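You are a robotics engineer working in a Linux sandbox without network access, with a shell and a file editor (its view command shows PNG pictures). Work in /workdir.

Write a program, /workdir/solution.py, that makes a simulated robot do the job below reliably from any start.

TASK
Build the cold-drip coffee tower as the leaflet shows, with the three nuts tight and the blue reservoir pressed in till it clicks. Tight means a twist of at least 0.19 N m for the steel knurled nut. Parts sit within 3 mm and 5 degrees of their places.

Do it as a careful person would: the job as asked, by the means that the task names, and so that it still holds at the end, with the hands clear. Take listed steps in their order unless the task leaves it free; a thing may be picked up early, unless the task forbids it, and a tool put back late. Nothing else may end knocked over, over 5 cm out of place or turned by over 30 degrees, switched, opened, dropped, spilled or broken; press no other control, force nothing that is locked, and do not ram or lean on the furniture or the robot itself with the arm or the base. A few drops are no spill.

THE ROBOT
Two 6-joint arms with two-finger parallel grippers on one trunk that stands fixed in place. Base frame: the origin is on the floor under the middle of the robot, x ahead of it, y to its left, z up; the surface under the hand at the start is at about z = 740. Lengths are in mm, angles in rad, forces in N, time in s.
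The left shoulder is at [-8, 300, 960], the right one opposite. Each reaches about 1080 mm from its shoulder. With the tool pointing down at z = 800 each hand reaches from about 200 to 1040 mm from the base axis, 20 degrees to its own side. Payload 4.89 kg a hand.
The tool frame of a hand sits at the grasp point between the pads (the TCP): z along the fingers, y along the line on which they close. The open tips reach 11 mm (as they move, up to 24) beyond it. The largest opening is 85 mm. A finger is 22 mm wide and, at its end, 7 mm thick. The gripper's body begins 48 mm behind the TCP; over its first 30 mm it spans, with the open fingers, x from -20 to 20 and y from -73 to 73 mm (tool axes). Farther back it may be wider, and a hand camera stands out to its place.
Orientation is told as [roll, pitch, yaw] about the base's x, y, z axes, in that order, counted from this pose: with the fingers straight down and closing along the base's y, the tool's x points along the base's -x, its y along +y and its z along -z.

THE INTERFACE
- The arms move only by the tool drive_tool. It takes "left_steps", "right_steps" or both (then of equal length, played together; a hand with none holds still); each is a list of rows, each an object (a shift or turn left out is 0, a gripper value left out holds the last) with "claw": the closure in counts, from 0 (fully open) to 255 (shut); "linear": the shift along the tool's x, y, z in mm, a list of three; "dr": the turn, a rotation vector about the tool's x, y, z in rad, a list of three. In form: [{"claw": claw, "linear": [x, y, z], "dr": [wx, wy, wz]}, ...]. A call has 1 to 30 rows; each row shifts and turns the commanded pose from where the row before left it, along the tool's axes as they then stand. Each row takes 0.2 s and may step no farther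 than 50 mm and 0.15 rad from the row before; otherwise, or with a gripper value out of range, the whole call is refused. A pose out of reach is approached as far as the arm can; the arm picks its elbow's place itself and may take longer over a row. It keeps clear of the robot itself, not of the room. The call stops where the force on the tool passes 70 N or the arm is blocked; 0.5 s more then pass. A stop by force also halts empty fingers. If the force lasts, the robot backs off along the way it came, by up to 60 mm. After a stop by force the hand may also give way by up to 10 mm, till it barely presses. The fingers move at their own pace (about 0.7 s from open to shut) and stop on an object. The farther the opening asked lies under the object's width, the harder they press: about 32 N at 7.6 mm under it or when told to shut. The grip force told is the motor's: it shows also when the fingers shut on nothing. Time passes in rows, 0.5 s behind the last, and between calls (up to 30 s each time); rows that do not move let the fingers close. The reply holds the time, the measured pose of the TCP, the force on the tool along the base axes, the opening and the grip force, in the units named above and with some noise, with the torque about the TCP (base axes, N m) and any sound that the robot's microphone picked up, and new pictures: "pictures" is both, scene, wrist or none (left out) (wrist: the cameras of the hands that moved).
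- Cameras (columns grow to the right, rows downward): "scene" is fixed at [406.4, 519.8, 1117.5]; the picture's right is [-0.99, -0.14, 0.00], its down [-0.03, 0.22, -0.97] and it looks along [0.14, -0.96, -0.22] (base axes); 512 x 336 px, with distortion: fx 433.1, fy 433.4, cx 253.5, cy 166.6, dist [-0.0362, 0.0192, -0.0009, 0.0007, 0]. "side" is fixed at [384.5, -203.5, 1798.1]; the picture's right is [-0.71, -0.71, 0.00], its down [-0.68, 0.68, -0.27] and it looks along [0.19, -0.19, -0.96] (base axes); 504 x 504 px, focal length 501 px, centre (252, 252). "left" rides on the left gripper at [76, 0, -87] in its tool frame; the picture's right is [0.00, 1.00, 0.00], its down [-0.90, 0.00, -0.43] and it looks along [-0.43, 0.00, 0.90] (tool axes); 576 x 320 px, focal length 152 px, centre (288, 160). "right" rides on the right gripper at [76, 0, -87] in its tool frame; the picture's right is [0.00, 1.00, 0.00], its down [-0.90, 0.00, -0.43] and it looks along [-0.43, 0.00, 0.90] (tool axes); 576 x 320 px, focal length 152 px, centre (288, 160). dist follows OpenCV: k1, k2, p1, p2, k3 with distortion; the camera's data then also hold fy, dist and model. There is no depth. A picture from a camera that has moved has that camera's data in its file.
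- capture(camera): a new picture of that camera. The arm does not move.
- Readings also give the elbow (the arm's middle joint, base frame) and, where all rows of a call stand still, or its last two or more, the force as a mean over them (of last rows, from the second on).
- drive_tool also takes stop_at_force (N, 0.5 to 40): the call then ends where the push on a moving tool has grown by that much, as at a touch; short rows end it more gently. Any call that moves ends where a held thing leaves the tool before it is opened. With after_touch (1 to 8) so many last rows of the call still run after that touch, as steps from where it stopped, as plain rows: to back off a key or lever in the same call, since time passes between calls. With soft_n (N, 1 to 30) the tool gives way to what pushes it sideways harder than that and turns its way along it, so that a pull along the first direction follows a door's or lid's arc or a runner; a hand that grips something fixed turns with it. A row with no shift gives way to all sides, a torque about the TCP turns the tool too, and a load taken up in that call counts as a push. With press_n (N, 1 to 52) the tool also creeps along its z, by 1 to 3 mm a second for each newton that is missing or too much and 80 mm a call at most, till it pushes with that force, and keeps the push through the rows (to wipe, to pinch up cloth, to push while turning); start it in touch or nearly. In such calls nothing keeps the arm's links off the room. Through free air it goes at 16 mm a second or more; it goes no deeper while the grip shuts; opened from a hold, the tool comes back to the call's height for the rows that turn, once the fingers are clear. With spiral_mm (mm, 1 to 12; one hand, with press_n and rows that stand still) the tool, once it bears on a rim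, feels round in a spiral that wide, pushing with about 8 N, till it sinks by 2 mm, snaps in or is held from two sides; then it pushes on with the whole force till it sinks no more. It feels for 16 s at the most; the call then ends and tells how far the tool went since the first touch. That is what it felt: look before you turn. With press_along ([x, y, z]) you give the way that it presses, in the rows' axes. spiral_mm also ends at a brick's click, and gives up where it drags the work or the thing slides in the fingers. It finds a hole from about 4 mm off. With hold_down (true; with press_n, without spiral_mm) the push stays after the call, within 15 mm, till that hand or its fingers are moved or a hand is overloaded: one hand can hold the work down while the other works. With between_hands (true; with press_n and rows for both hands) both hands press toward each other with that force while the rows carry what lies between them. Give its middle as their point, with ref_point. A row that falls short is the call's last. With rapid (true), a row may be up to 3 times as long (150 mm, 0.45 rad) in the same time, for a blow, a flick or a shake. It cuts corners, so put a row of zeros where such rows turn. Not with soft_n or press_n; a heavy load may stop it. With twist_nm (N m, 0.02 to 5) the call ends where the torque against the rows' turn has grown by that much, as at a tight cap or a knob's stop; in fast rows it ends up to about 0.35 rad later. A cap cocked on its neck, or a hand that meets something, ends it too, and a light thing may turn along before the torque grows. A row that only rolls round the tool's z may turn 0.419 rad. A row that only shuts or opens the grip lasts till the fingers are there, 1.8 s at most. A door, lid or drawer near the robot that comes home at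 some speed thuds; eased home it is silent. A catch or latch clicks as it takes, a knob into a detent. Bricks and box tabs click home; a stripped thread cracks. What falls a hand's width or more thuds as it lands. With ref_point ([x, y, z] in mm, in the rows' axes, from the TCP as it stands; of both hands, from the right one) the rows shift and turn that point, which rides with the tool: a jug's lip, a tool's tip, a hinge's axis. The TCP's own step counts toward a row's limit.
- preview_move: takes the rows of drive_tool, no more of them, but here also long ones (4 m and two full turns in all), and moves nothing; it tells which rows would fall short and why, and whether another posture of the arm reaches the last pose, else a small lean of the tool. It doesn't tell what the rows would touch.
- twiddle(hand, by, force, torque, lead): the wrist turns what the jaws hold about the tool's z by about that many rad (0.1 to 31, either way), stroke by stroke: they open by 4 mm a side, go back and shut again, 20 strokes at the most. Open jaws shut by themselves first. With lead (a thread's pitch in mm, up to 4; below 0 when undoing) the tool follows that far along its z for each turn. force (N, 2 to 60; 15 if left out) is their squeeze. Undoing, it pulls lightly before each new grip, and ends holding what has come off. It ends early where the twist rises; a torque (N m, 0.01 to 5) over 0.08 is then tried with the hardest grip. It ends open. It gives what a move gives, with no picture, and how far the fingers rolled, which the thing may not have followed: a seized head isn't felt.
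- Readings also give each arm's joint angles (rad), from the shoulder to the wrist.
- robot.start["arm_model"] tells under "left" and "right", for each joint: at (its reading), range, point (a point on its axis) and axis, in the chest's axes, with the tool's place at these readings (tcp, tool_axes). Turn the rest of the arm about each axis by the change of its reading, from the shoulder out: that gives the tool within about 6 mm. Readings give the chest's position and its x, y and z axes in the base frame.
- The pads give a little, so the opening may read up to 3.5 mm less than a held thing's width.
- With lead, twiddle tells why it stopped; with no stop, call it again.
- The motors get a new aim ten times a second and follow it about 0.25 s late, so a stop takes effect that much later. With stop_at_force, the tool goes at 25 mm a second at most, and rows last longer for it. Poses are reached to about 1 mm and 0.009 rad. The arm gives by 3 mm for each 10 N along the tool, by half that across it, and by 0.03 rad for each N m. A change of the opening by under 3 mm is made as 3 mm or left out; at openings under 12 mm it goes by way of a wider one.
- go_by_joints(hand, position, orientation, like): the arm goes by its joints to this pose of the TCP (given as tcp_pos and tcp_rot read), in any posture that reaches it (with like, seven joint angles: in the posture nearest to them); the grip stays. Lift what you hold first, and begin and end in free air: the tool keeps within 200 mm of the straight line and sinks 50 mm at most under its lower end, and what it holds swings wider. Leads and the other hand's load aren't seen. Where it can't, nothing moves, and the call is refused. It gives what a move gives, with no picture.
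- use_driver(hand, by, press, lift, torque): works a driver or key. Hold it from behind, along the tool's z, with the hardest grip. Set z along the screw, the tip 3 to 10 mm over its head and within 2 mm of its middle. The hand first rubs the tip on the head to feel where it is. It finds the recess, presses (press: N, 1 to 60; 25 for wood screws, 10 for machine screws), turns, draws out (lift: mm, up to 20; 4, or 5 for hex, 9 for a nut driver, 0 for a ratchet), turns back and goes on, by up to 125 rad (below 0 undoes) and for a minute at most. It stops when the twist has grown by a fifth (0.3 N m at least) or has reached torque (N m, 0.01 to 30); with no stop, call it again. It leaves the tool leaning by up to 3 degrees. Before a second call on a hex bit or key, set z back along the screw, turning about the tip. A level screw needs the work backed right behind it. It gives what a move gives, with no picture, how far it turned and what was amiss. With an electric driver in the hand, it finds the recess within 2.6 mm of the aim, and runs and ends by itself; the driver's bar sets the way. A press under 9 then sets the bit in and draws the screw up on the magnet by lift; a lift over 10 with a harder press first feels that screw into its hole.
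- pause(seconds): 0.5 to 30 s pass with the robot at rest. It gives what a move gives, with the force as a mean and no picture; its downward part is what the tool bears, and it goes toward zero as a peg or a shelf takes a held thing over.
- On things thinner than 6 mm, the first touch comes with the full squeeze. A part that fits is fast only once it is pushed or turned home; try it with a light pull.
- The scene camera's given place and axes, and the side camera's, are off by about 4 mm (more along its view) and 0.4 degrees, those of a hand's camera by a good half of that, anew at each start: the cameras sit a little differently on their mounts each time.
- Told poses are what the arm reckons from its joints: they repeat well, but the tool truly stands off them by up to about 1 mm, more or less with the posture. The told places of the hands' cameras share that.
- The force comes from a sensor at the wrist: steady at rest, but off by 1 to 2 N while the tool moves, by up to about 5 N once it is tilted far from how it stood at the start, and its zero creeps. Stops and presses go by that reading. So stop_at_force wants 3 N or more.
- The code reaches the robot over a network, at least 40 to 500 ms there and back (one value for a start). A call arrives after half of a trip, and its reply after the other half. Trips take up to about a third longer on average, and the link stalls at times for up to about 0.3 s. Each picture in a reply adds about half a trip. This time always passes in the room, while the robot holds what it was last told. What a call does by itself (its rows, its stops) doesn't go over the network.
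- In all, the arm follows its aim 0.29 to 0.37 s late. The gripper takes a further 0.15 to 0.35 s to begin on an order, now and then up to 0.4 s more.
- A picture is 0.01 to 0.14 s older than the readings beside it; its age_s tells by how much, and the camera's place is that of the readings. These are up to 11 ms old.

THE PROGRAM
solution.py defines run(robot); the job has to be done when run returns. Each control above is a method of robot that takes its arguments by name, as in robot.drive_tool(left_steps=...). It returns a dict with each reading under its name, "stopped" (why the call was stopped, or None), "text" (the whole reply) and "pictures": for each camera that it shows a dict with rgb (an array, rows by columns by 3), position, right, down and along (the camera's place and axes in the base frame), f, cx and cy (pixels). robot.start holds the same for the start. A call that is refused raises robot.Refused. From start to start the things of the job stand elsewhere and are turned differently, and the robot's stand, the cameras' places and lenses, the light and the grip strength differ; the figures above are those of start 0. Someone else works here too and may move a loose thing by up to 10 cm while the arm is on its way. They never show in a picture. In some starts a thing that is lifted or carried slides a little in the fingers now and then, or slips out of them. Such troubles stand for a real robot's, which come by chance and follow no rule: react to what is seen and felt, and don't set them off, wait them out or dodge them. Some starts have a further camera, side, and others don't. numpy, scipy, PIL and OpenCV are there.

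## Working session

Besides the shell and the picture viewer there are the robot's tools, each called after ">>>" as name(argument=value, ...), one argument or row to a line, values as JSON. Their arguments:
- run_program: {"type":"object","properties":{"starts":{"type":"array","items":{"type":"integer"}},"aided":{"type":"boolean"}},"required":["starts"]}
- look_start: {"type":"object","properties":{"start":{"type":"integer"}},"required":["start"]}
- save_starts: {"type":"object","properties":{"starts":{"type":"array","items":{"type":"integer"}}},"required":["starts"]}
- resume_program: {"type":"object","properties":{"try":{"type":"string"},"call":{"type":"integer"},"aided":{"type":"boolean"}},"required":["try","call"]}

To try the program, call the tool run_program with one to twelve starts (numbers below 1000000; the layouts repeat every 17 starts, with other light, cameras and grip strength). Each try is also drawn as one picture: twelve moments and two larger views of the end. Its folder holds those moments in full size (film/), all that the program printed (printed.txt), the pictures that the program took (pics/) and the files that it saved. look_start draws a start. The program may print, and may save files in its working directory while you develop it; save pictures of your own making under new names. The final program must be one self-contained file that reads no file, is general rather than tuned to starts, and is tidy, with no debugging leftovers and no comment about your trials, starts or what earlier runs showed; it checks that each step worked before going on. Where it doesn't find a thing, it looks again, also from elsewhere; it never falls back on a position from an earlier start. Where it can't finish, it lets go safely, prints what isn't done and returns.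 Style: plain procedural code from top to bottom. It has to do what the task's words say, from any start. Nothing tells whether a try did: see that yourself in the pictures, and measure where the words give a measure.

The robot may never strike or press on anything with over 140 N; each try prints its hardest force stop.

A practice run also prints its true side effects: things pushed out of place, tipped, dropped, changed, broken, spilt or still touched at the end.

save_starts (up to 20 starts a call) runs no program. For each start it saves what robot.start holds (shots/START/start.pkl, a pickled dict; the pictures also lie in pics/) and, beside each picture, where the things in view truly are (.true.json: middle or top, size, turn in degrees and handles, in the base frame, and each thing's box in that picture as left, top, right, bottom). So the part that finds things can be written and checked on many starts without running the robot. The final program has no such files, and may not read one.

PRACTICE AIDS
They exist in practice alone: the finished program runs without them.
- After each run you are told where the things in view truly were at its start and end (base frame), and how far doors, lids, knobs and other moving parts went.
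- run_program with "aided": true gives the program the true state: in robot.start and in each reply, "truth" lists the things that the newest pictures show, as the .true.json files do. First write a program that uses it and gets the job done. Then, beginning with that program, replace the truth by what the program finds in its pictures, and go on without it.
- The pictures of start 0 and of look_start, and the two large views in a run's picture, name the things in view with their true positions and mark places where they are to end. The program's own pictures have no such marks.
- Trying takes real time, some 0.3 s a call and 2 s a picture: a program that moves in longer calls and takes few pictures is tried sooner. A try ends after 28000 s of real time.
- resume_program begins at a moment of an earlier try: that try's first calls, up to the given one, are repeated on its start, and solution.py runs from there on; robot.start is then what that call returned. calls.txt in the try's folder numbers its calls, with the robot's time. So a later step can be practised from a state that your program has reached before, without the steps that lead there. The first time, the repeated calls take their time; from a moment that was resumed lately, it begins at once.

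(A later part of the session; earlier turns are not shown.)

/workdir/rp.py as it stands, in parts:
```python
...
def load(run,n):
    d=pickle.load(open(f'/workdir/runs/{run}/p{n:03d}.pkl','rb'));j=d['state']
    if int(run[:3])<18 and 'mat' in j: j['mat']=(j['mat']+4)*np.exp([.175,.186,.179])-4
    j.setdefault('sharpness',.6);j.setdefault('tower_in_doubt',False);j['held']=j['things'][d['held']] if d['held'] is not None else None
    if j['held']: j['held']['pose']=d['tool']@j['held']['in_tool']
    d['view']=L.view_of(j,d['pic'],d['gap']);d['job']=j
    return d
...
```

>>> run_program(
  starts=[110,111,112,113,114,115,116,117,118,119],
  aided=false,
)

```text
start 110: the program ran to its end; ended at 2531 s after 976 calls; force stops 0; side effects: none; picture: runs/023_start110/film.png
truly, at the start (base frame, mm): coffee carafe middle [553.0, -471.0, 776.0], turned 6.0 degrees; copper sleeve middle [408.0, -513.0, 794.0], turned -90.0 degrees; copper sleeve middle [408.0, -560.0, 794.0], turned -90.0 degrees; copper sleeve middle [408.0, -607.0, 794.0], turned -90.0 degrees; three-armed plate middle [796.0, -288.0, 746.0], turned -103.0 degrees; copper sleeve middle [463.0, -513.0, 794.0], turned -90.0 degrees; copper sleeve middle [463.0, -560.0, 794.0], turned -90.0 degrees; copper sleeve middle [463.0, -607.0, 794.0], turned -90.0 degrees; three-armed plate middle [796.0, -491.0, 746.0], turned -77.0 degrees; grounds cylinder middle [815.0, -374.0, 771.0], turned 37.0 degrees; white stone filter middle [483.0, -308.0, 757.0], turned 128.0 degrees; black drip spreader middle [445.0, -442.0, 749.0], turned 43.0 degrees; brass dripper middle [803.0, -630.0, 761.0], turned -116.0 degrees; walnut reservoir cover middle [540.0, -601.0, 754.0],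 turned -124.0 degrees; steel knurled nut middle [399.0, -359.0, 749.0], turned -80.0 degrees; steel knurled nut middle [337.0, -636.0, 749.0], turned 169.0 degrees
truly, at the end (base frame, mm): coffee carafe middle [632.0, -294.0, 790.0], turned 20.0 degrees; copper sleeve middle [689.0, -294.0, 804.0], turned -24.0 degrees; copper sleeve middle [689.0, -294.0, 900.0], turned -44.0 degrees; copper sleeve middle [605.0, -343.0, 804.0], turned -19.0 degrees; three-armed plate middle [626.0, -282.0, 948.0], turned 31.0 degrees; copper sleeve middle [605.0, -246.0, 900.0], turned -68.0 degrees; copper sleeve middle [605.0, -343.0, 900.0], turned -44.0 degrees; copper sleeve middle [604.0, -246.0, 804.0], turned -89.0 degrees; three-armed plate middle [647.0, -295.0, 852.0], turned -90.0 degrees; grounds cylinder middle [633.0, -294.0, 873.0], turned 37.0 degrees; white stone filter middle [632.0, -294.0, 879.0], turned 126.0 degrees; black drip spreader middle [632.0, -294.0, 907.0], turned 74.0 degrees; brass dripper middle [633.0, -294.0, 951.0], turned -56.0 degrees; walnut reservoir cover middle [633.0, -294.0, 1046.0], turned -93.0 degrees; steel knurled nut middle [689.0, -294.0, 963.0], turned -95.0 degrees; steel knurled nut middle [606.0, -343.0, 963.0], turned -131.0 degrees
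carafe: the carafe has shifted so that the hand has no room
carafe: the carafe has shifted so that the hand has no room
carafe: the carafe has shifted so that the hand has no room
carafe: the carafe has shifted so that the hand has no room
carafe: the carafe has shifted so that the hand has no room
carafe: the carafe has shifted so that the hand has no room
carafe: the carafe has shifted so that the hand has no room
carafe: the carafe has shifted so that the hand has no room
The tower is built.

start 111: the program ran to its end; ended at 2186 s after 693 calls; force stops 0; side effects: none; picture: runs/023_start111/film.png
truly, at the start (base frame, mm): coffee carafe middle [489.0, -334.0, 776.0], turned 14.0 degrees; copper sleeve middle [267.0, -402.0, 794.0], turned -94.0 degrees; copper sleeve middle [264.0, -449.0, 794.0], turned -94.0 degrees; copper sleeve middle [261.0, -496.0, 794.0], turned -94.0 degrees; three-armed plate middle [696.0, -192.0, 746.0], turned -101.0 degrees; copper sleeve middle [322.0, -405.0, 794.0], turned -94.0 degrees; copper sleeve middle [319.0, -452.0, 794.0], turned -94.0 degrees; copper sleeve middle [316.0, -499.0, 794.0], turned -94.0 degrees; three-armed plate middle [706.0, -406.0, 746.0], turned -90.0 degrees; grounds cylinder middle [459.0, -446.0, 771.0], turned 20.0 degrees; white stone filter middle [360.0, -184.0, 757.0], turned -14.0 degrees; black drip spreader middle [417.0, -539.0, 749.0], turned -40.0 degrees; brass dripper middle [542.0, -439.0, 761.0], turned -114.0 degrees; walnut reservoir cover middle [290.0, -300.0, 754.0], turned 150.0 degrees; steel knurled nut middle [386.0, -430.0, 749.0], turned -73.0 degrees; steel knurled nut middle [703.0, -506.0, 749.0], turned -97.0 degrees
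truly, at the end (base frame, mm): coffee carafe middle [532.0, -196.0, 790.0], turned 13.0 degrees; copper sleeve middle [504.0, -244.0, 804.0], turned 86.0 degrees; copper sleeve middle [504.0, -243.0, 900.0], turned -68.0 degrees; copper sleeve middle [505.0, -147.0, 804.0], turned 73.0 degrees; three-armed plate middle [526.0, -183.0, 852.0], turned 30.0 degrees; copper sleeve middle [589.0, -195.0, 900.0], turned 34.0 degrees; copper sleeve middle [504.0, -146.0, 900.0], turned 38.0 degrees; copper sleeve middle [589.0, -194.0, 804.0], turned 108.0 degrees; three-armed plate middle [547.0, -195.0, 948.0], turned -90.0 degrees; grounds cylinder middle [533.0, -194.0, 873.0], turned 94.0 degrees; white stone filter middle [533.0, -194.0, 879.0], turned -32.0 degrees; black drip spreader middle [532.0, -194.0, 907.0], turned 34.0 degrees; brass dripper middle [534.0, -195.0, 951.0], turned -83.0 degrees; walnut reservoir cover middle [533.0, -196.0, 1046.0], turned 15.0 degrees; steel knurled nut middle [589.0, -195.0, 963.0], turned -55.0 degrees; steel knurled nut middle [505.0, -146.0, 963.0], turned -36.0 degrees
nut: stopped in row 24 (right hand): the held thing left the tool; the commanded pose is now the measured one
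The tower is built.

start 112: the program ran to its end; ended at 1785 s after 661 calls; force stops 0; side effects: none; picture: runs/023_start112/film.png
truly, at the start (base frame, mm): coffee carafe middle [676.0, -369.0, 776.0], turned -83.0 degrees; copper sleeve middle [451.0, -485.0, 794.0], turned -82.0 degrees; copper sleeve middle [458.0, -532.0, 794.0], turned -82.0 degrees; copper sleeve middle [464.0, -578.0, 794.0], turned -82.0 degrees; three-armed plate middle [897.0, -270.0, 746.0], turned 1.0 degrees; copper sleeve middle [506.0, -477.0, 794.0], turned -82.0 degrees; copper sleeve middle [512.0, -524.0, 794.0], turned -82.0 degrees; copper sleeve middle [519.0, -570.0, 794.0], turned -82.0 degrees; three-armed plate middle [902.0, -408.0, 746.0], turned -90.0 degrees; grounds cylinder middle [564.0, -254.0, 771.0], turned -109.0 degrees; white stone filter middle [606.0, -388.0, 757.0], turned -86.0 degrees; black drip spreader middle [531.0, -342.0, 749.0], turned -32.0 degrees; brass dripper middle [574.0, -486.0, 761.0], turned 168.0 degrees; walnut reservoir cover middle [667.0, -463.0, 754.0], turned -70.0 degrees; steel knurled nut middle [456.0, -403.0, 749.0], turned -9.0 degrees; steel knurled nut middle [906.0, -575.0, 749.0], turned 165.0 degrees
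truly, at the end (base frame, mm): coffee carafe middle [732.0, -244.0, 790.0], turned -86.0 degrees; copper sleeve middle [704.0, -293.0, 804.0], turned -23.0 degrees; copper sleeve middle [789.0, -244.0, 900.0], turned -38.0 degrees; copper sleeve middle [788.0, -245.0, 804.0], turned 82.0 degrees; three-armed plate middle [746.0, -244.0, 852.0], turned -90.0 degrees; copper sleeve middle [704.0, -196.0, 900.0], turned -37.0 degrees; copper sleeve middle [705.0, -293.0, 900.0], turned -53.0 degrees; copper sleeve middle [704.0, -196.0, 804.0], turned -38.0 degrees; three-armed plate middle [747.0, -244.0, 948.0], turned -90.0 degrees; grounds cylinder middle [732.0, -244.0, 873.0], turned -110.0 degrees; white stone filter middle [732.0, -243.0, 879.0], turned -72.0 degrees; black drip spreader middle [732.0, -243.0, 907.0], turned -32.0 degrees; brass dripper middle [733.0, -244.0, 951.0], turned -152.0 degrees; walnut reservoir cover middle [732.0, -244.0, 1046.0], turned -55.0 degrees; steel knurled nut middle [789.0, -245.0, 963.0], turned -21.0 degrees; steel knurled nut middle [705.0, -293.0, 963.0], turned 143.0 degrees
carafe: the carafe is not where it was
The tower is built.

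start 113: the program ran to its end; ended at 1874 s after 643 calls; force stops 0; side effects: none; picture: runs/023_start113/film.png
truly, at the start (base frame, mm): coffee carafe middle [336.0, -330.0, 776.0], turned -172.0 degrees; copper sleeve middle [330.0, -447.0, 794.0], turned -72.0 degrees; copper sleeve middle [344.0, -492.0, 794.0], turned -72.0 degrees; copper sleeve middle [358.0, -537.0, 794.0], turned -72.0 degrees; three-armed plate middle [804.0, -203.0, 746.0], turned -76.0 degrees; copper sleeve middle [382.0, -431.0, 794.0], turned -72.0 degrees; copper sleeve middle [396.0, -475.0, 794.0], turned -72.0 degrees; copper sleeve middle [411.0, -520.0, 794.0], turned -72.0 degrees; three-armed plate middle [801.0, -386.0, 746.0], turned -83.0 degrees; grounds cylinder middle [562.0, -518.0, 771.0], turned 87.0 degrees; white stone filter middle [502.0, -278.0, 757.0], turned -88.0 degrees; black drip spreader middle [421.0, -236.0, 749.0], turned -76.0 degrees; brass dripper middle [558.0, -450.0, 761.0], turned -19.0 degrees; walnut reservoir cover middle [597.0, -362.0, 754.0], turned 55.0 degrees; steel knurled nut middle [483.0, -507.0, 749.0], turned 32.0 degrees; steel knurled nut middle [448.0, -343.0, 749.0], turned 23.0 degrees
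truly, at the end (base frame, mm): coffee carafe middle [632.0, -195.0, 790.0], turned -82.0 degrees; copper sleeve middle [688.0, -196.0, 804.0], turned 106.0 degrees; copper sleeve middle [605.0, -244.0, 804.0], turned 27.0 degrees; copper sleeve middle [689.0, -196.0, 900.0], turned 37.0 degrees; three-armed plate middle [626.0, -184.0, 852.0], turned 30.0 degrees; copper sleeve middle [605.0, -244.0, 900.0], turned -43.0 degrees; copper sleeve middle [606.0, -147.0, 900.0], turned -10.0 degrees; copper sleeve middle [605.0, -147.0, 804.0], turned 39.0 degrees; three-armed plate middle [647.0, -196.0, 948.0], turned -90.0 degrees; grounds cylinder middle [633.0, -196.0, 873.0], turned 176.0 degrees; white stone filter middle [633.0, -195.0, 879.0], turned -88.0 degrees; black drip spreader middle [633.0, -195.0, 907.0], turned -92.0 degrees; brass dripper middle [633.0, -197.0, 951.0], turned 22.0 degrees; walnut reservoir cover middle [633.0, -197.0, 1046.0], turned 85.0 degrees; steel knurled nut middle [605.0, -244.0, 963.0], turned 35.0 degrees; steel knurled nut middle [605.0, -147.0, 963.0], turned 24.0 degrees
plate: the plate is not where it was
The tower is built.

start 114: the program ran to its end; ended at 2007 s after 762 calls; force stops 0; side effects: none; picture: runs/023_start114/film.png
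truly, at the start (base frame, mm): coffee carafe middle [424.0, -251.0, 776.0], turned 4.0 degrees; copper sleeve middle [510.0, -429.0, 794.0], turned -97.0 degrees; copper sleeve middle [503.0, -476.0, 794.0], turned -97.0 degrees; copper sleeve middle [497.0, -523.0, 794.0], turned -97.0 degrees; three-armed plate middle [896.0, -202.0, 746.0], turned -90.0 degrees; copper sleeve middle [564.0, -437.0, 794.0], turned -97.0 degrees; copper sleeve middle [558.0, -483.0, 794.0], turned -97.0 degrees; copper sleeve middle [552.0, -530.0, 794.0], turned -97.0 degrees; three-armed plate middle [903.0, -364.0, 746.0], turned -93.0 degrees; grounds cylinder middle [584.0, -268.0, 771.0], turned 151.0 degrees; white stone filter middle [559.0, -360.0, 757.0], turned -33.0 degrees; black drip spreader middle [712.0, -526.0, 749.0], turned -22.0 degrees; brass dripper middle [685.0, -350.0, 761.0], turned 171.0 degrees; walnut reservoir cover middle [702.0, -443.0, 754.0], turned -85.0 degrees; steel knurled nut middle [916.0, -530.0, 749.0], turned -137.0 degrees; steel knurled nut middle [433.0, -340.0, 749.0], turned 148.0 degrees
truly, at the end (base frame, mm): coffee carafe middle [731.0, -194.0, 790.0], turned 4.0 degrees; copper sleeve middle [703.0, -242.0, 900.0], turned -68.0 degrees; copper sleeve middle [788.0, -195.0, 900.0], turned -39.0 degrees; copper sleeve middle [705.0, -146.0, 804.0], turned -7.0 degrees; three-armed plate middle [725.0, -206.0, 948.0], turned 149.0 degrees; copper sleeve middle [787.0, -195.0, 804.0], turned -78.0 degrees; copper sleeve middle [704.0, -146.0, 900.0], turned -54.0 degrees; copper sleeve middle [703.0, -243.0, 804.0], turned -21.0 degrees; three-armed plate middle [725.0, -182.0, 852.0], turned 29.0 degrees; grounds cylinder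 middle [732.0, -194.0, 873.0], turned 150.0 degrees; white stone filter middle [732.0, -194.0, 879.0], turned -17.0 degrees; black drip spreader middle [732.0, -193.0, 907.0], turned 55.0 degrees; brass dripper middle [685.0, -350.0, 761.0], turned 171.0 degrees; walnut reservoir cover middle [702.0, -443.0, 754.0], turned -85.0 degrees; steel knurled nut middle [850.0, -346.0, 749.0], turned 124.0 degrees; steel knurled nut middle [705.0, -146.0, 963.0], turned 142.0 degrees
plate: the fingers met something at the plate
nut: the nut is not between the fingers
nut: the nut does not screw down
nut: the nut stands the other way up
nut: the nut stands the other way up
nut: the fingers cannot get at the nut
nut: the fingers cannot get at the nut
nut: the fingers cannot get at the nut
nut: the fingers cannot get at the nut
nut: the fingers cannot get at the nut
nut: the fingers cannot get at the nut
Giving up: the nut could not be fitted. Not fitted: nut, dripper, reservoir, cover.

start 115: the program ran to its end; ended at 1976 s after 661 calls; force stops 0; side effects: none; picture: runs/023_start115/film.png
truly, at the start (base frame, mm): coffee carafe middle [703.0, -607.0, 776.0], turned 108.0 degrees; copper sleeve middle [251.0, -531.0, 794.0], turned -104.0 degrees; copper sleeve middle [239.0, -576.0, 794.0], turned -104.0 degrees; copper sleeve middle [227.0, -622.0, 794.0], turned -104.0 degrees; three-armed plate middle [694.0, -273.0, 746.0], turned -108.0 degrees; copper sleeve middle [304.0, -544.0, 794.0], turned -104.0 degrees; copper sleeve middle [292.0, -590.0, 794.0], turned -104.0 degrees; copper sleeve middle [281.0, -635.0, 794.0], turned -104.0 degrees; three-armed plate middle [687.0, -484.0, 746.0], turned -93.0 degrees; grounds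 cylinder middle [498.0, -649.0, 771.0], turned -17.0 degrees; white stone filter middle [297.0, -412.0, 757.0], turned 91.0 degrees; black drip spreader middle [383.0, -343.0, 749.0], turned -161.0 degrees; brass dripper middle [608.0, -652.0, 761.0], turned -108.0 degrees; walnut reservoir cover middle [493.0, -538.0, 754.0], turned -109.0 degrees; steel knurled nut middle [441.0, -447.0, 749.0], turned -8.0 degrees; steel knurled nut middle [234.0, -389.0, 749.0], turned 143.0 degrees
truly, at the end (base frame, mm): coffee carafe middle [532.0, -295.0, 790.0], turned 169.0 degrees; copper sleeve middle [588.0, -294.0, 804.0], turned 90.0 degrees; copper sleeve middle [505.0, -343.0, 804.0], turned 56.0 degrees; copper sleeve middle [504.0, -246.0, 804.0], turned 80.0 degrees; three-armed plate middle [547.0, -294.0, 948.0], turned -90.0 degrees; copper sleeve middle [588.0, -294.0, 900.0], turned -45.0 degrees; copper sleeve middle [504.0, -343.0, 900.0], turned -45.0 degrees; copper sleeve middle [505.0, -246.0, 900.0], turned 32.0 degrees; three-armed plate middle [546.0, -295.0, 852.0], turned -90.0 degrees; grounds cylinder middle [533.0, -295.0, 873.0], turned 58.0 degrees; white stone filter middle [533.0, -295.0, 879.0], turned -102.0 degrees; black drip spreader middle [532.0, -295.0, 907.0], turned -146.0 degrees; brass dripper middle [532.0, -294.0, 951.0], turned -46.0 degrees; walnut reservoir cover middle [532.0, -294.0, 1046.0], turned -79.0 degrees; steel knurled nut middle [589.0, -295.0, 963.0], turned -4.0 degrees; steel knurled nut middle [505.0, -343.0, 963.0], turned -145.0 degrees
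The tower is built.

start 116: the program ran to its end; ended at 2028 s after 771 calls; force stops 0; side effects: none; picture: runs/023_start116/film.png
truly, at the start (base frame, mm): coffee carafe middle [439.0, -358.0, 776.0], turned 158.0 degrees; copper sleeve middle [311.0, -477.0, 794.0], turned -98.0 degrees; copper sleeve middle [304.0, -524.0, 794.0], turned -98.0 degrees; copper sleeve middle [297.0, -570.0, 794.0], turned -98.0 degrees; three-armed plate middle [748.0, -240.0, 746.0], turned -83.0 degrees; copper sleeve middle [365.0, -485.0, 794.0], turned -98.0 degrees; copper sleeve middle [358.0, -532.0, 794.0], turned -98.0 degrees; copper sleeve middle [351.0, -578.0, 794.0], turned -98.0 degrees; three-armed plate middle [746.0, -393.0, 746.0], turned -95.0 degrees; grounds cylinder middle [433.0, -460.0, 771.0], turned 69.0 degrees; white stone filter middle [514.0, -569.0, 757.0], turned -83.0 degrees; black drip spreader middle [382.0, -251.0, 749.0], turned 24.0 degrees; brass dripper middle [778.0, -574.0, 761.0], turned -125.0 degrees; walnut reservoir cover middle [528.0, -463.0, 754.0], turned 179.0 degrees; steel knurled nut middle [799.0, -500.0, 749.0], turned 24.0 degrees; steel knurled nut middle [707.0, -512.0, 749.0], turned -50.0 degrees
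truly, at the end (base frame, mm): coffee carafe middle [582.0, -245.0, 790.0], turned 173.0 degrees; copper sleeve middle [638.0, -245.0, 804.0], turned 7.0 degrees; copper sleeve middle [555.0, -196.0, 900.0], turned 43.0 degrees; copper sleeve middle [555.0, -294.0, 804.0], turned 22.0 degrees; three-armed plate middle [596.0, -245.0, 852.0], turned -91.0 degrees; copper sleeve middle [554.0, -196.0, 804.0], turned -9.0 degrees; copper sleeve middle [554.0, -293.0, 900.0], turned -55.0 degrees; copper sleeve middle [639.0, -245.0, 900.0], turned -7.0 degrees; three-armed plate middle [597.0, -245.0, 948.0], turned -91.0 degrees; grounds cylinder middle [582.0, -244.0, 873.0], turned 99.0 degrees; white stone filter middle [582.0, -244.0, 879.0], turned -54.0 degrees; black drip spreader middle [582.0, -245.0, 907.0], turned 25.0 degrees; brass dripper middle [583.0, -245.0, 951.0], turned -49.0 degrees; walnut reservoir cover middle [583.0, -244.0, 1046.0], turned -167.0 degrees; steel knurled nut middle [555.0, -196.0, 963.0], turned 68.0 degrees; steel knurled nut middle [639.0, -245.0, 963.0], turned 28.0 degrees
filter: the filter is not where it was
nut: stopped in row 5 (right hand): the held thing left the tool; the commanded pose is now the measured one
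nut: stopped in row 7 (right hand): the held thing left the tool; the commanded pose is now the measured one
The tower is built.

start 117: the program ran to its end; ended at 1757 s after 625 calls; force stops 0; side effects: none; picture: runs/023_start117/film.png
truly, at the start (base frame, mm): coffee carafe middle [496.0, -264.0, 776.0], turned 127.0 degrees; copper sleeve middle [444.0, -452.0, 794.0], turned -80.0 degrees; copper sleeve middle [452.0, -498.0, 794.0], turned -80.0 degrees; copper sleeve middle [460.0, -544.0, 794.0], turned -80.0 degrees; three-armed plate middle [906.0, -181.0, 746.0], turned -105.0 degrees; copper sleeve middle [498.0, -442.0, 794.0], turned -80.0 degrees; copper sleeve middle [506.0, -489.0, 794.0], turned -80.0 degrees; copper sleeve middle [514.0, -535.0, 794.0], turned -80.0 degrees; three-armed plate middle [908.0, -385.0, 746.0], turned 105.0 degrees; grounds cylinder middle [859.0, -330.0, 771.0], turned -82.0 degrees; white stone filter middle [610.0, -351.0, 757.0], turned -160.0 degrees; black drip spreader middle [654.0, -541.0, 749.0], turned 16.0 degrees; brass dripper middle [722.0, -513.0, 761.0], turned 161.0 degrees; walnut reservoir cover middle [698.0, -441.0, 754.0], turned -85.0 degrees; steel knurled nut middle [590.0, -531.0, 749.0], turned -13.0 degrees; steel knurled nut middle [705.0, -349.0, 749.0], turned -135.0 degrees
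truly, at the end (base frame, mm): coffee carafe middle [732.0, -194.0, 790.0], turned 126.0 degrees; copper sleeve middle [705.0, -243.0, 804.0], turned -22.0 degrees; copper sleeve middle [789.0, -195.0, 900.0], turned -6.0 degrees; copper sleeve middle [705.0, -147.0, 804.0], turned -6.0 degrees; three-armed plate middle [726.0, -182.0, 852.0], turned 30.0 degrees; copper sleeve middle [706.0, -146.0, 900.0], turned -51.0 degrees; copper sleeve middle [705.0, -243.0, 900.0], turned -35.0 degrees; copper sleeve middle [788.0, -195.0, 804.0], turned 69.0 degrees; three-armed plate middle [726.0, -207.0, 948.0], turned 149.0 degrees; grounds cylinder middle [733.0, -194.0, 873.0], turned -82.0 degrees; white stone filter middle [733.0, -194.0, 879.0], turned -162.0 degrees; black drip spreader middle [733.0, -194.0, 907.0], turned 76.0 degrees; brass dripper middle [734.0, -194.0, 951.0], turned -125.0 degrees; walnut reservoir cover middle [733.0, -194.0, 1046.0], turned -41.0 degrees; steel knurled nut middle [705.0, -243.0, 963.0], turned 21.0 degrees; steel knurled nut middle [705.0, -146.0, 963.0], turned -148.0 degrees
plate: the plate is not where it was
The tower is built.

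start 118: the program ran to its end; ended at 1798 s after 618 calls; force stops 0; side effects: none; picture: runs/023_start118/film.png
truly, at the start (base frame, mm): coffee carafe middle [739.0, -526.0, 776.0], turned 128.0 degrees; copper sleeve middle [309.0, -479.0, 794.0], turned -97.0 degrees; copper sleeve middle [303.0, -525.0, 794.0], turned -97.0 degrees; copper sleeve middle [296.0, -572.0, 794.0], turned -97.0 degrees; three-armed plate middle [747.0, -232.0, 746.0], turned 91.0 degrees; copper sleeve middle [363.0, -486.0, 794.0], turned -97.0 degrees; copper sleeve middle [357.0, -533.0, 794.0], turned -97.0 degrees; copper sleeve middle [351.0, -579.0, 794.0], turned -97.0 degrees; three-armed plate middle [752.0, -393.0, 746.0], turned 1.0 degrees; grounds cylinder middle [763.0, -323.0, 771.0], turned 30.0 degrees; white stone filter middle [366.0, -314.0, 757.0], turned -137.0 degrees; black drip spreader middle [556.0, -551.0, 749.0], turned -72.0 degrees; brass dripper middle [644.0, -573.0, 763.0], turned -88.0 degrees; walnut reservoir cover middle [509.0, -429.0, 754.0], turned -70.0 degrees; steel knurled nut middle [465.0, -299.0, 749.0], turned 71.0 degrees; steel knurled nut middle [432.0, -468.0, 749.0], turned -32.0 degrees
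truly, at the end (base frame, mm): coffee carafe middle [582.0, -245.0, 790.0], turned -127.0 degrees; copper sleeve middle [638.0, -245.0, 804.0], turned 9.0 degrees; copper sleeve middle [556.0, -196.0, 900.0], turned 52.0 degrees; copper sleeve middle [554.0, -293.0, 804.0], turned 53.0 degrees; three-armed plate middle [576.0, -232.0, 852.0], turned 30.0 degrees; copper sleeve middle [555.0, -196.0, 804.0], turned -9.0 degrees; copper sleeve middle [554.0, -293.0, 900.0], turned -54.0 degrees; copper sleeve middle [639.0, -245.0, 900.0], turned 7.0 degrees; three-armed plate middle [576.0, -232.0, 948.0], turned 29.0 degrees; grounds cylinder middle [583.0, -244.0, 873.0], turned 29.0 degrees; white stone filter middle [584.0, -244.0, 879.0], turned -138.0 degrees; black drip spreader middle [582.0, -244.0, 907.0], turned 48.0 degrees; brass dripper middle [583.0, -244.0, 951.0], turned -29.0 degrees; walnut reservoir cover middle [584.0, -243.0, 1046.0], turned -56.0 degrees; steel knurled nut middle [639.0, -245.0, 963.0], turned 39.0 degrees; steel knurled nut middle [555.0, -196.0, 963.0], turned -30.0 degrees
The tower is built.

start 119: the program ran to its end; ended at 1923 s after 665 calls; force stops 0; side effects: none; picture: runs/023_start119/film.png
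truly, at the start (base frame, mm): coffee carafe middle [478.0, -241.0, 776.0], turned -156.0 degrees; copper sleeve middle [377.0, -506.0, 794.0], turned -100.0 degrees; copper sleeve middle [370.0, -553.0, 794.0], turned -100.0 degrees; copper sleeve middle [362.0, -599.0, 794.0], turned -100.0 degrees; three-armed plate middle [799.0, -274.0, 746.0], turned -4.0 degrees; copper sleeve middle [432.0, -516.0, 794.0], turned -100.0 degrees; copper sleeve middle [424.0, -562.0, 794.0], turned -100.0 degrees; copper sleeve middle [416.0, -608.0, 794.0], turned -100.0 degrees; three-armed plate middle [816.0, -467.0, 746.0], turned -92.0 degrees; grounds cylinder middle [541.0, -438.0, 771.0], turned -109.0 degrees; white stone filter middle [503.0, -530.0, 757.0], turned -71.0 degrees; black drip spreader middle [558.0, -622.0, 749.0], turned -128.0 degrees; brass dripper middle [745.0, -620.0, 761.0], turned 59.0 degrees; walnut reservoir cover middle [586.0, -529.0, 754.0], turned -72.0 degrees; steel knurled nut middle [460.0, -659.0, 749.0], turned 174.0 degrees; steel knurled nut middle [445.0, -380.0, 749.0], turned 60.0 degrees
truly, at the end (base frame, mm): coffee carafe middle [632.0, -293.0, 790.0], turned -156.0 degrees; copper sleeve middle [689.0, -293.0, 804.0], turned -10.0 degrees; copper sleeve middle [605.0, -245.0, 900.0], turned -61.0 degrees; copper sleeve middle [690.0, -294.0, 900.0], turned -39.0 degrees; three-armed plate middle [647.0, -293.0, 852.0], turned -90.0 degrees; copper sleeve middle [605.0, -343.0, 804.0], turned -23.0 degrees; copper sleeve middle [605.0, -342.0, 900.0], turned -56.0 degrees; copper sleeve middle [605.0, -245.0, 804.0], turned 5.0 degrees; three-armed plate middle [648.0, -293.0, 948.0], turned -90.0 degrees; grounds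 cylinder middle [633.0, -293.0, 873.0], turned -94.0 degrees; white stone filter middle [633.0, -293.0, 879.0], turned -39.0 degrees; black drip spreader middle [632.0, -293.0, 907.0], turned -67.0 degrees; brass dripper middle [634.0, -293.0, 951.0], turned 105.0 degrees; walnut reservoir cover middle [634.0, -293.0, 1046.0], turned -41.0 degrees; steel knurled nut middle [605.0, -343.0, 963.0], turned -171.0 degrees; steel knurled nut middle [689.0, -294.0, 963.0], turned 40.0 degrees
spreader: the spreader is not between the fingers
The tower is built.
```

View /workdir/runs/023_start114/film.png

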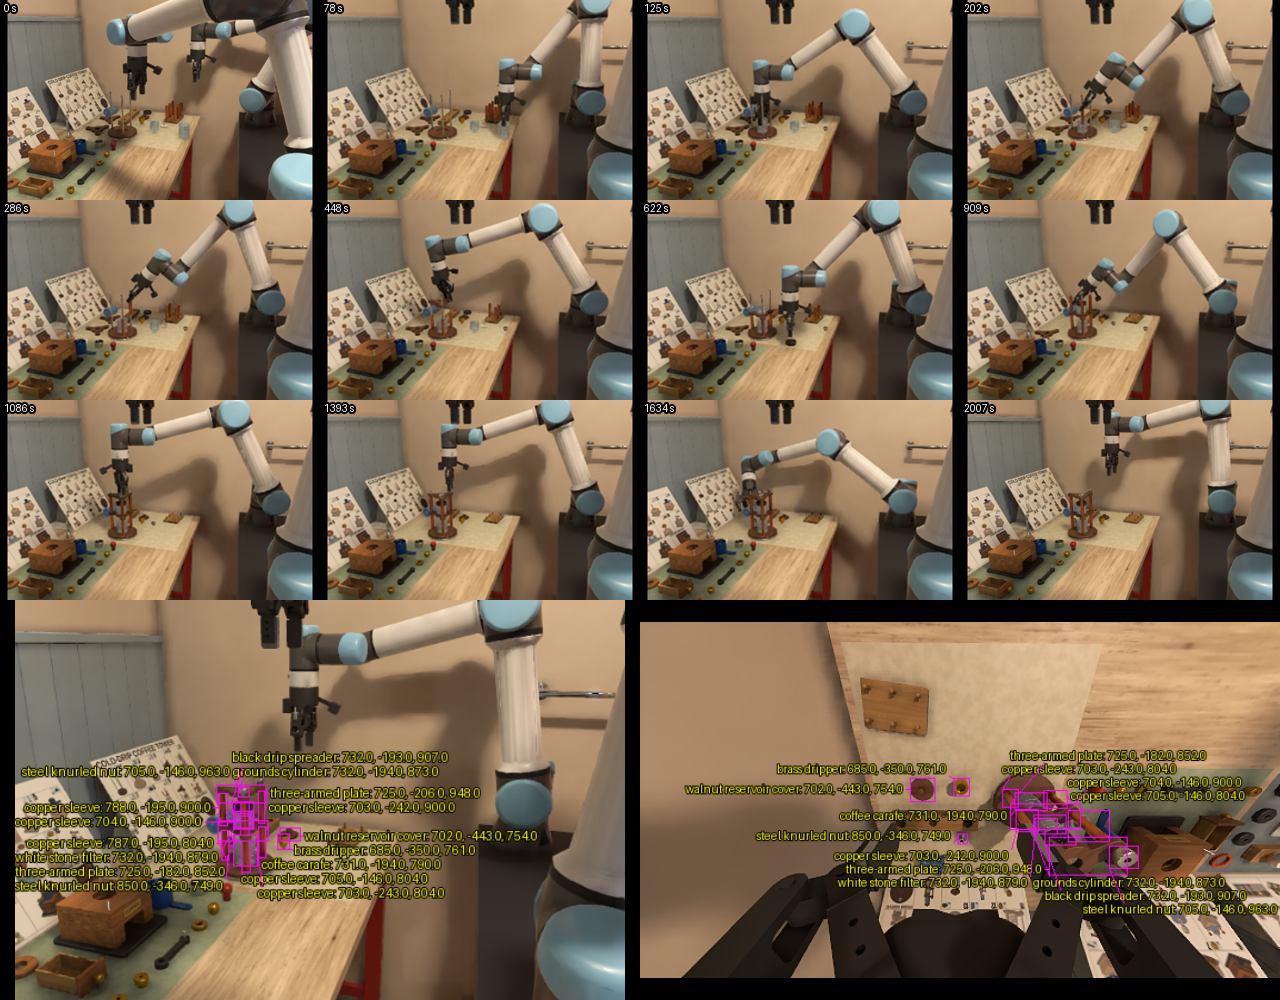

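```bash
cd /workdir; ls runs/023_start114 runs/023_start114/pics | head -20; ls runs/023_start114/pics | wc -l; grep -n "twiddle" runs/023_start114/calls.txt; awk '$1>=455' runs/023_start114/calls.txt | awk '{printf "%s:%s%s ", $1, int($2), substr($4,1,1)}'; cat runs/023_start114/pics/$(ls runs/023_start114/pics | grep json | sed -n 50p)
```

```text
runs/023_start114:
calls.txt
film
film.png
pics
printed.txt
solution.py

runs/023_start114/pics:
000_left.json
000_left.png
000_right.json
000_right.png
000_scene.json
000_scene.png
000_side.json
000_side.png
005_right.json
005_right.png
007_right.json
410
461:461 1085.8 s twiddle
462:462 1148.5 s twiddle
463:463 1184.4 s twiddle
489:489 1294.8 s twiddle
490:490 1357.1 s twiddle
491:491 1393.2 s twiddle
580:580 1586.2 s twiddle
581:581 1588.7 s twiddle
455:1008c 456:1011d 457:1012d 458:1017d 459:1018d 460:1020d 461:1085t 462:1148t 463:1184t 464:1185d 465:1187d 466:1188d 467:1190d 468:1190c 469:1192d 470:1196d 471:1196c 472:1200d 473:1201c 474:1204d 475:1206d 476:1208d 477:1211d 478:1211c 479:1214d 480:1214c 481:1216d 482:1217d 483:1218c 484:1220d 485:1221d 486:1227d 487:1228d 488:1230d 489:1294t 490:1357t 491:1393t 492:1394d 493:1396d 494:1397d 495:1399d 496:1399c 497:1402d 498:1406d 499:1407c 500:1411d 501:1411c 502:1415d 503:1416d 504:1418d 505:1421d 506:1421c 507:1425d 508:1426c 509:1429d 510:1430d 511:1433d 512:1436d 513:1437d 514:1438c 515:1444d 516:1444c 517:1448d 518:1449c 519:1453d 520:1454c 521:1459d 522:1466d 523:1466c 524:1470d 525:1470c 526:1473d 527:1475d 528:1477d 529:1480d 530:1480c 531:1485d 532:1485c 533:1487d 534:1489d 535:1489c 536:1491d 537:1493d 538:1497d 539:1499d 540:1500d 541:1502d 542:1504d 543:1505d 544:1507d 545:1509d 546:1510d 547:1513d 548:1514d 549:1514c 550:1516d 551:1518d 552:1519d 553:1521d 554:1523d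 555:1525d 556:1526d 557:1528d 558:1530d 559:1531d 560:1534d 561:1535d 562:1535c 563:1537d 564:1540d 565:1541d 566:1542d 567:1545d 568:1546d 569:1547d 570:1550d 571:1551d 572:1552d 573:1556d 574:1557d 575:1559d 576:1560d 577:1561d 578:1563d 579:1565d 580:1586t 581:1588t 582:1589d 583:1591d 584:1593d 585:1595d 586:1598d 587:1598c 588:1602d 589:1603c 590:1610d 591:1610c 592:1612d 593:1614d 594:1614c 595:1617d 596:1617c 597:1621d 598:1622c 599:1624d 600:1627d 601:1628c 602:1634d 603:1634c 604:1640d 605:1640c 606:1646d 607:1646c 608:1649d 609:1654d 610:1654c 611:1656d 612:1656c 613:1658d 614:1658c 615:1660d 616:1661c 617:1663d 618:1663c 619:1666d 620:1666c 621:1668d 622:1668c 623:1671d 624:1671c 625:1674d 626:1674c 627:1691d 628:1693d 629:1694c 630:1698d 631:1698c 632:1701d 633:1704d 634:1705d 635:1706c 636:1708d 637:1708c 638:1710d 639:1710c 640:1712d 641:1712c 642:1714d 643:1715c 644:1717d 645:1717c 646:1719d 647:1720c 648:1723d 649:1723c 650:1725d 651:1726c 652:1741d 653:1744d 654:1744c 655:1748d 656:1748c 657:1752d 658:1754d 659:1757d 660:1757c 661:1764d 662:1764c 663:1771d 664:1774d 665:1774c 666:1779d 667:1779c 668:1782d 669:1783d 670:1786d 671:1787c 672:1794d 673:1794c 674:1801d 675:1804d 676:1804c 677:1808d 678:1808c 679:1812d 680:1813d 681:1815d 682:1816c 683:1818d 684:1818c 685:1820d 686:1820c 687:1822d 688:1823c 689:1825d 690:1825c 691:1827d 692:1828c 693:1830d 694:1830c 695:1833d 696:1833c 697:1836d 698:1836c 699:1851d 700:1854d 701:1854c 702:1861d 703:1861c 704:1868d 705:1871d 706:1871c 707:1875d 708:1876c 709:1879d 710:1880d 711:1883d 712:1883c 713:1890d 714:1890c 715:1897d 716:1900d 717:1900c 718:1904d 719:1904c 720:1908d 721:1909d 722:1912d 723:1912c 724:1919d 725:1919c 726:1926d 727:1929d 728:1929c 729:1934d 730:1934c 731:1938d 732:1939d 733:1941d 734:1941c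 735:1943d 736:1944c 737:1946d 738:1946c 739:1948d 740:1948c 741:1950d 742:1951c 743:1953d 744:1953c 745:1955d 746:1956c 747:1959d 748:1959c 749:1961d 750:1962c 751:1975d 752:1978d 753:1978c 754:1985d 755:1985c 756:1992d 757:1995d 758:1995c 759:1999d 760:2000c 761:2003d 762:2006d {"position": [507.5, -267.0, 991.9], "right": [-0.0007, 1.0, 0.0007], "down": [0.9038, 0.0003, 0.428], "along": [0.428, 0.0008, -0.9038], "f": 151.9, "cx": 288.0, "cy": 160.0, "age_s": 0.03}
```

```bash
cd /workdir && cat > ps.py <<'E'
import cv2,sys,numpy as np,json
def sheet(run,ns,box=(208,80,368,240),k=2,cols=5,gain=1.4,out='v/a.png'):
    ims=[]
    for n in ns:
        im=cv2.imread(f'/workdir/runs/{run}/pics/{n:03d}_right.png');x0,y0,x1,y1=box
        im=cv2.convertScaleAbs(cv2.resize(im[y0:y1,x0:x1],None,fx=k,fy=k,interpolation=cv2.INTER_CUBIC),alpha=gain)
        p=json.load(open(f'/workdir/runs/{run}/pics/{n:03d}_right.json'))['position']
        cv2.putText(im,f'{n} {p[0]:.0f},{p[1]:.0f},{p[2]:.0f}',(3,14),0,.45,(255,255,0),1);ims.append(im)
    ims+=[0*ims[0]]*(-len(ims)%cols);cv2.imwrite(out,np.vstack([np.hstack(ims[i:i+cols]) for i in range(0,len(ims),cols)]))
if __name__=='__main__': sheet(sys.argv[1],list(map(int,sys.argv[2:])))
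E
python3 ps.py 023_start114 499 501 506 508 514 516 518 520 523 525 530 532 535 549 562 587 589 591 594 596
```

```text
[ WARN:0@0.010] global loadsave.cpp:275 findDecoder imread_('/workdir/runs/023_start114/pics/499_right.png'): can't open/read file: check file path/integrity
Traceback (most recent call last):
  File "/workdir/ps.py", line 10, in <module>
    if __name__=='__main__': sheet(sys.argv[1],list(map(int,sys.argv[2:])))
                             ~~~~~^^^^^^^^^^^^^^^^^^^^^^^^^^^^^^^^^^^^^^^^^
  File "/workdir/ps.py", line 6, in sheet
    im=cv2.convertScaleAbs(cv2.resize(im[y0:y1,x0:x1],None,fx=k,fy=k,interpolation=cv2.INTER_CUBIC),alpha=gain)
                                      ~~^^^^^^^^^^^^^
TypeError: 'NoneType' object is not subscriptable
```

View /workdir/v/a.png

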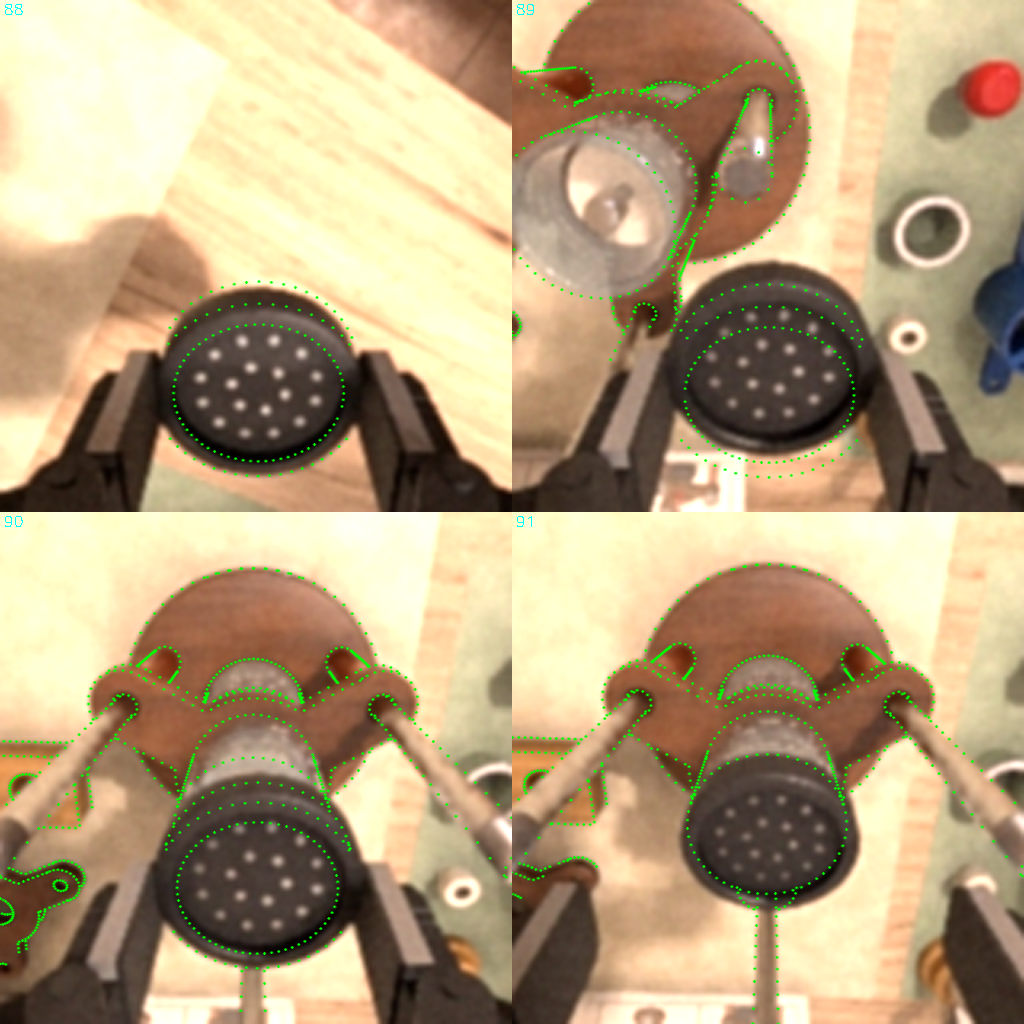

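```bash
cd /workdir && ls runs/023_start114/pics | grep right.png | cut -c1-3 | tr '\n' ' ' | cut -c 380-1000; grep -c capture runs/023_start114/calls.txt; head -12 runs/023_start114/calls.txt; ls runs/023_start114/pics | grep right.png | head -5
```

```text
 466 468 473 475 478 490 493 495 500 502 505 521 524 526 532 534 537 552 555 557 562 564 570 572 574 576 579 582 587 589 592 606 619 645 647 649 652 654 656 659 662 664 666 669 671 673 675 677 679 681 683 685 688 690 694 696 698 700 702 704 706 709 711 714 716 720 722 725 727 731 733 736 738 743 745 747 749 751 753 755 757 759 762 764 767 769 773 775 778 780 785 787 790 792 796 798 800 802 804 806 808 810 812 815 817 820 822 
201
1 2.9 s drive_tool
2 4.2 s drive_tool
3 6.1 s drive_tool
4 6.4 s capture
5 8.6 s drive_tool
6 8.9 s capture
7 11.2 s drive_tool
8 11.5 s capture
9 15.1 s drive_tool
10 17.6 s drive_tool
11 17.9 s capture
12 19.9 s drive_tool
000_right.png
005_right.png
007_right.png
010_right.png
014_right.png
```

```bash
cd /workdir && cat > ps.py <<'E'
import cv2,sys,numpy as np,json,glob
def picmap(run):
    calls=[int(l.split()[0]) for l in open(f'/workdir/runs/{run}/calls.txt') if 'capture' in l]
    files=sorted(glob.glob(f'/workdir/runs/{run}/pics/*_right.png'),key=lambda f:int(f.split('/')[-1].split('_')[0]))[1:]
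    return dict(zip(calls,files))
def sheet(run,ns,box=(208,80,368,240),k=2,cols=5,gain=1.4,out='v/a.png'):
    ims=[];M=picmap(run)
    for n in ns:
        im=cv2.imread(M[n]);x0,y0,x1,y1=box
        im=cv2.convertScaleAbs(cv2.resize(im[y0:y1,x0:x1],None,fx=k,fy=k,interpolation=cv2.INTER_CUBIC),alpha=gain)
        p=json.load(open(M[n][:-3]+'json'))['position']
        cv2.putText(im,f'{n} {p[0]:.0f},{p[1]:.0f},{p[2]:.0f}',(3,14),0,.45,(255,0,0),1);ims.append(im)
    ims+=[0*ims[0]]*(-len(ims)%cols);cv2.imwrite(out,np.vstack([np.hstack(ims[i:i+cols]) for i in range(0,len(ims),cols)]))
if __name__=='__main__': sheet(sys.argv[1],list(map(int,sys.argv[2:])),gain=1.15)
E
python3 ps.py 023_start114 499 501 506 508 514 516 518 520 523 525 530 532 535 549 562 587 589 591 594 596
```

```text
(no output)
```

View /workdir/v/a.png

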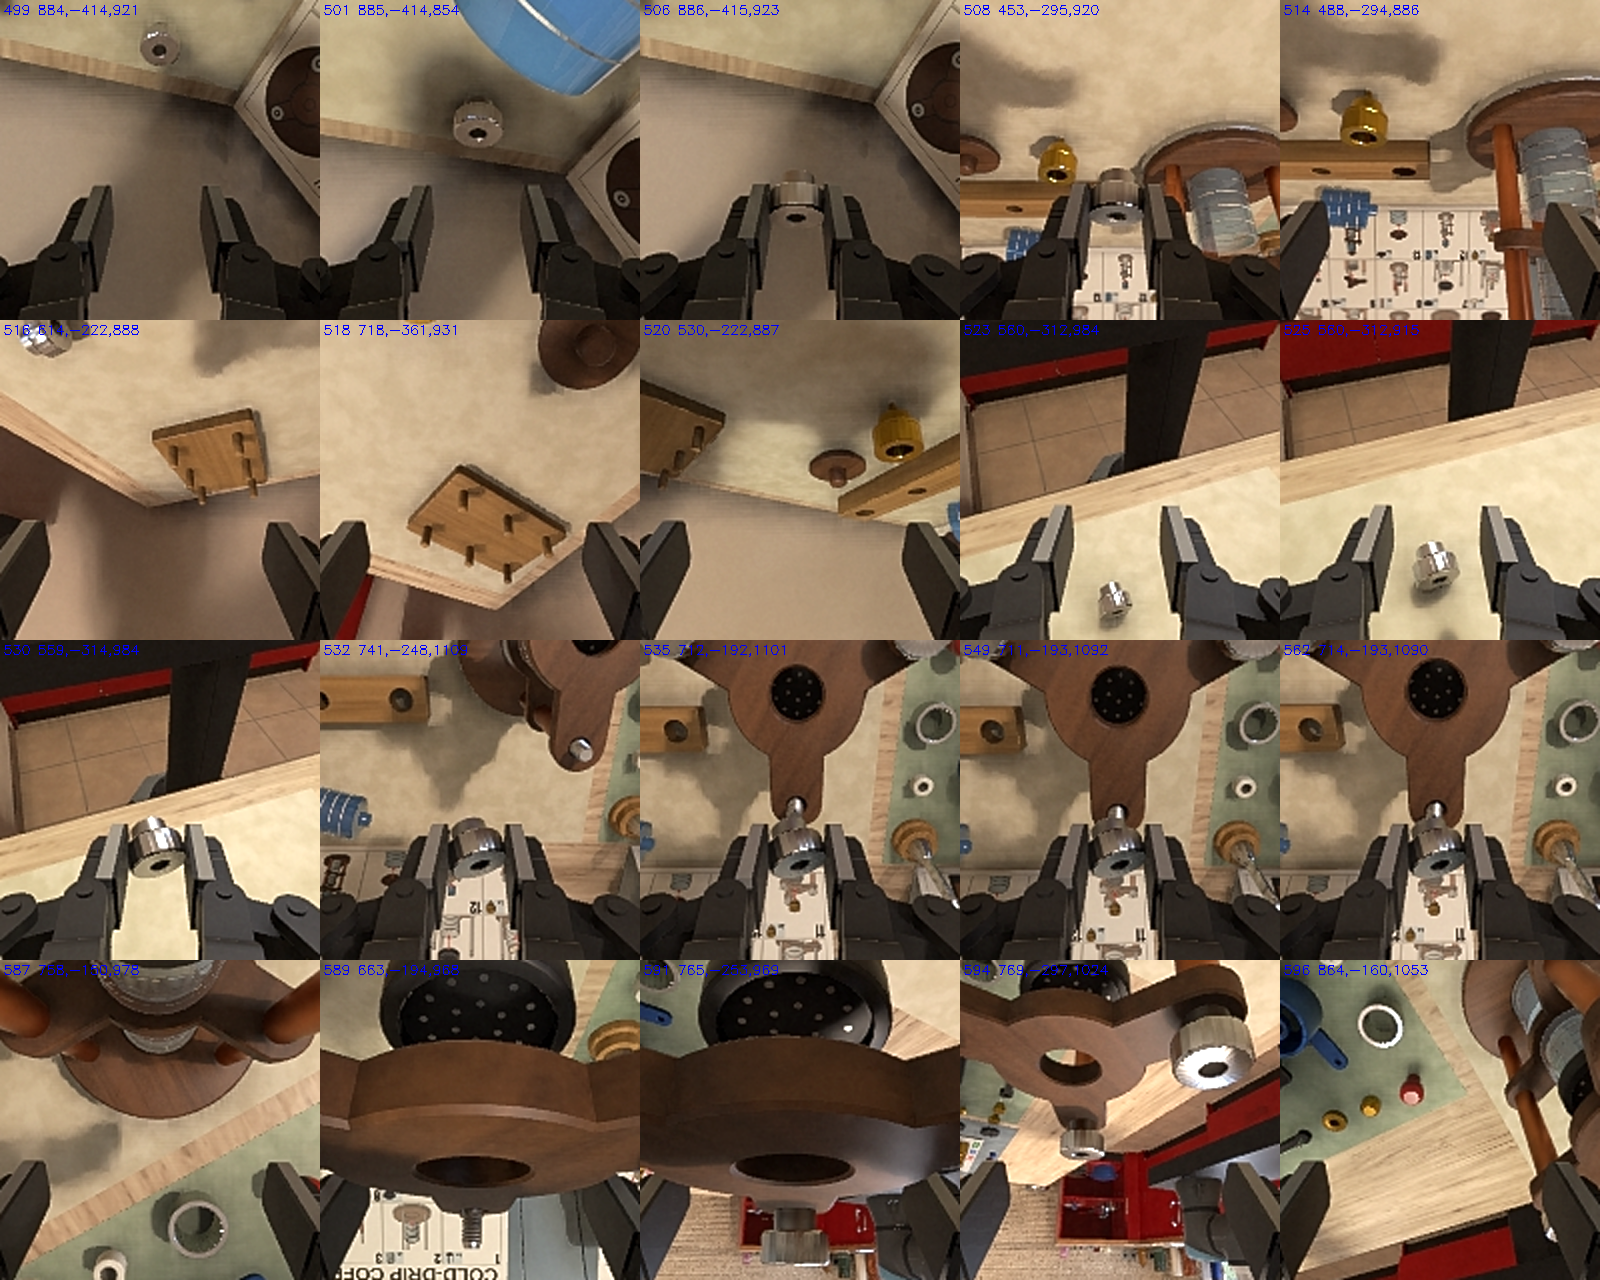

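```bash
cd /workdir && python3 - <<'E'
import ps
ps.sheet('023_start114',[598,601,603,605,607,610,612,629,631,635,654,656,660,662,665,667,671,673,676,678],box=(128,20,448,260),k=1.1,gain=1.15)
E
```

```text
(no output)
```

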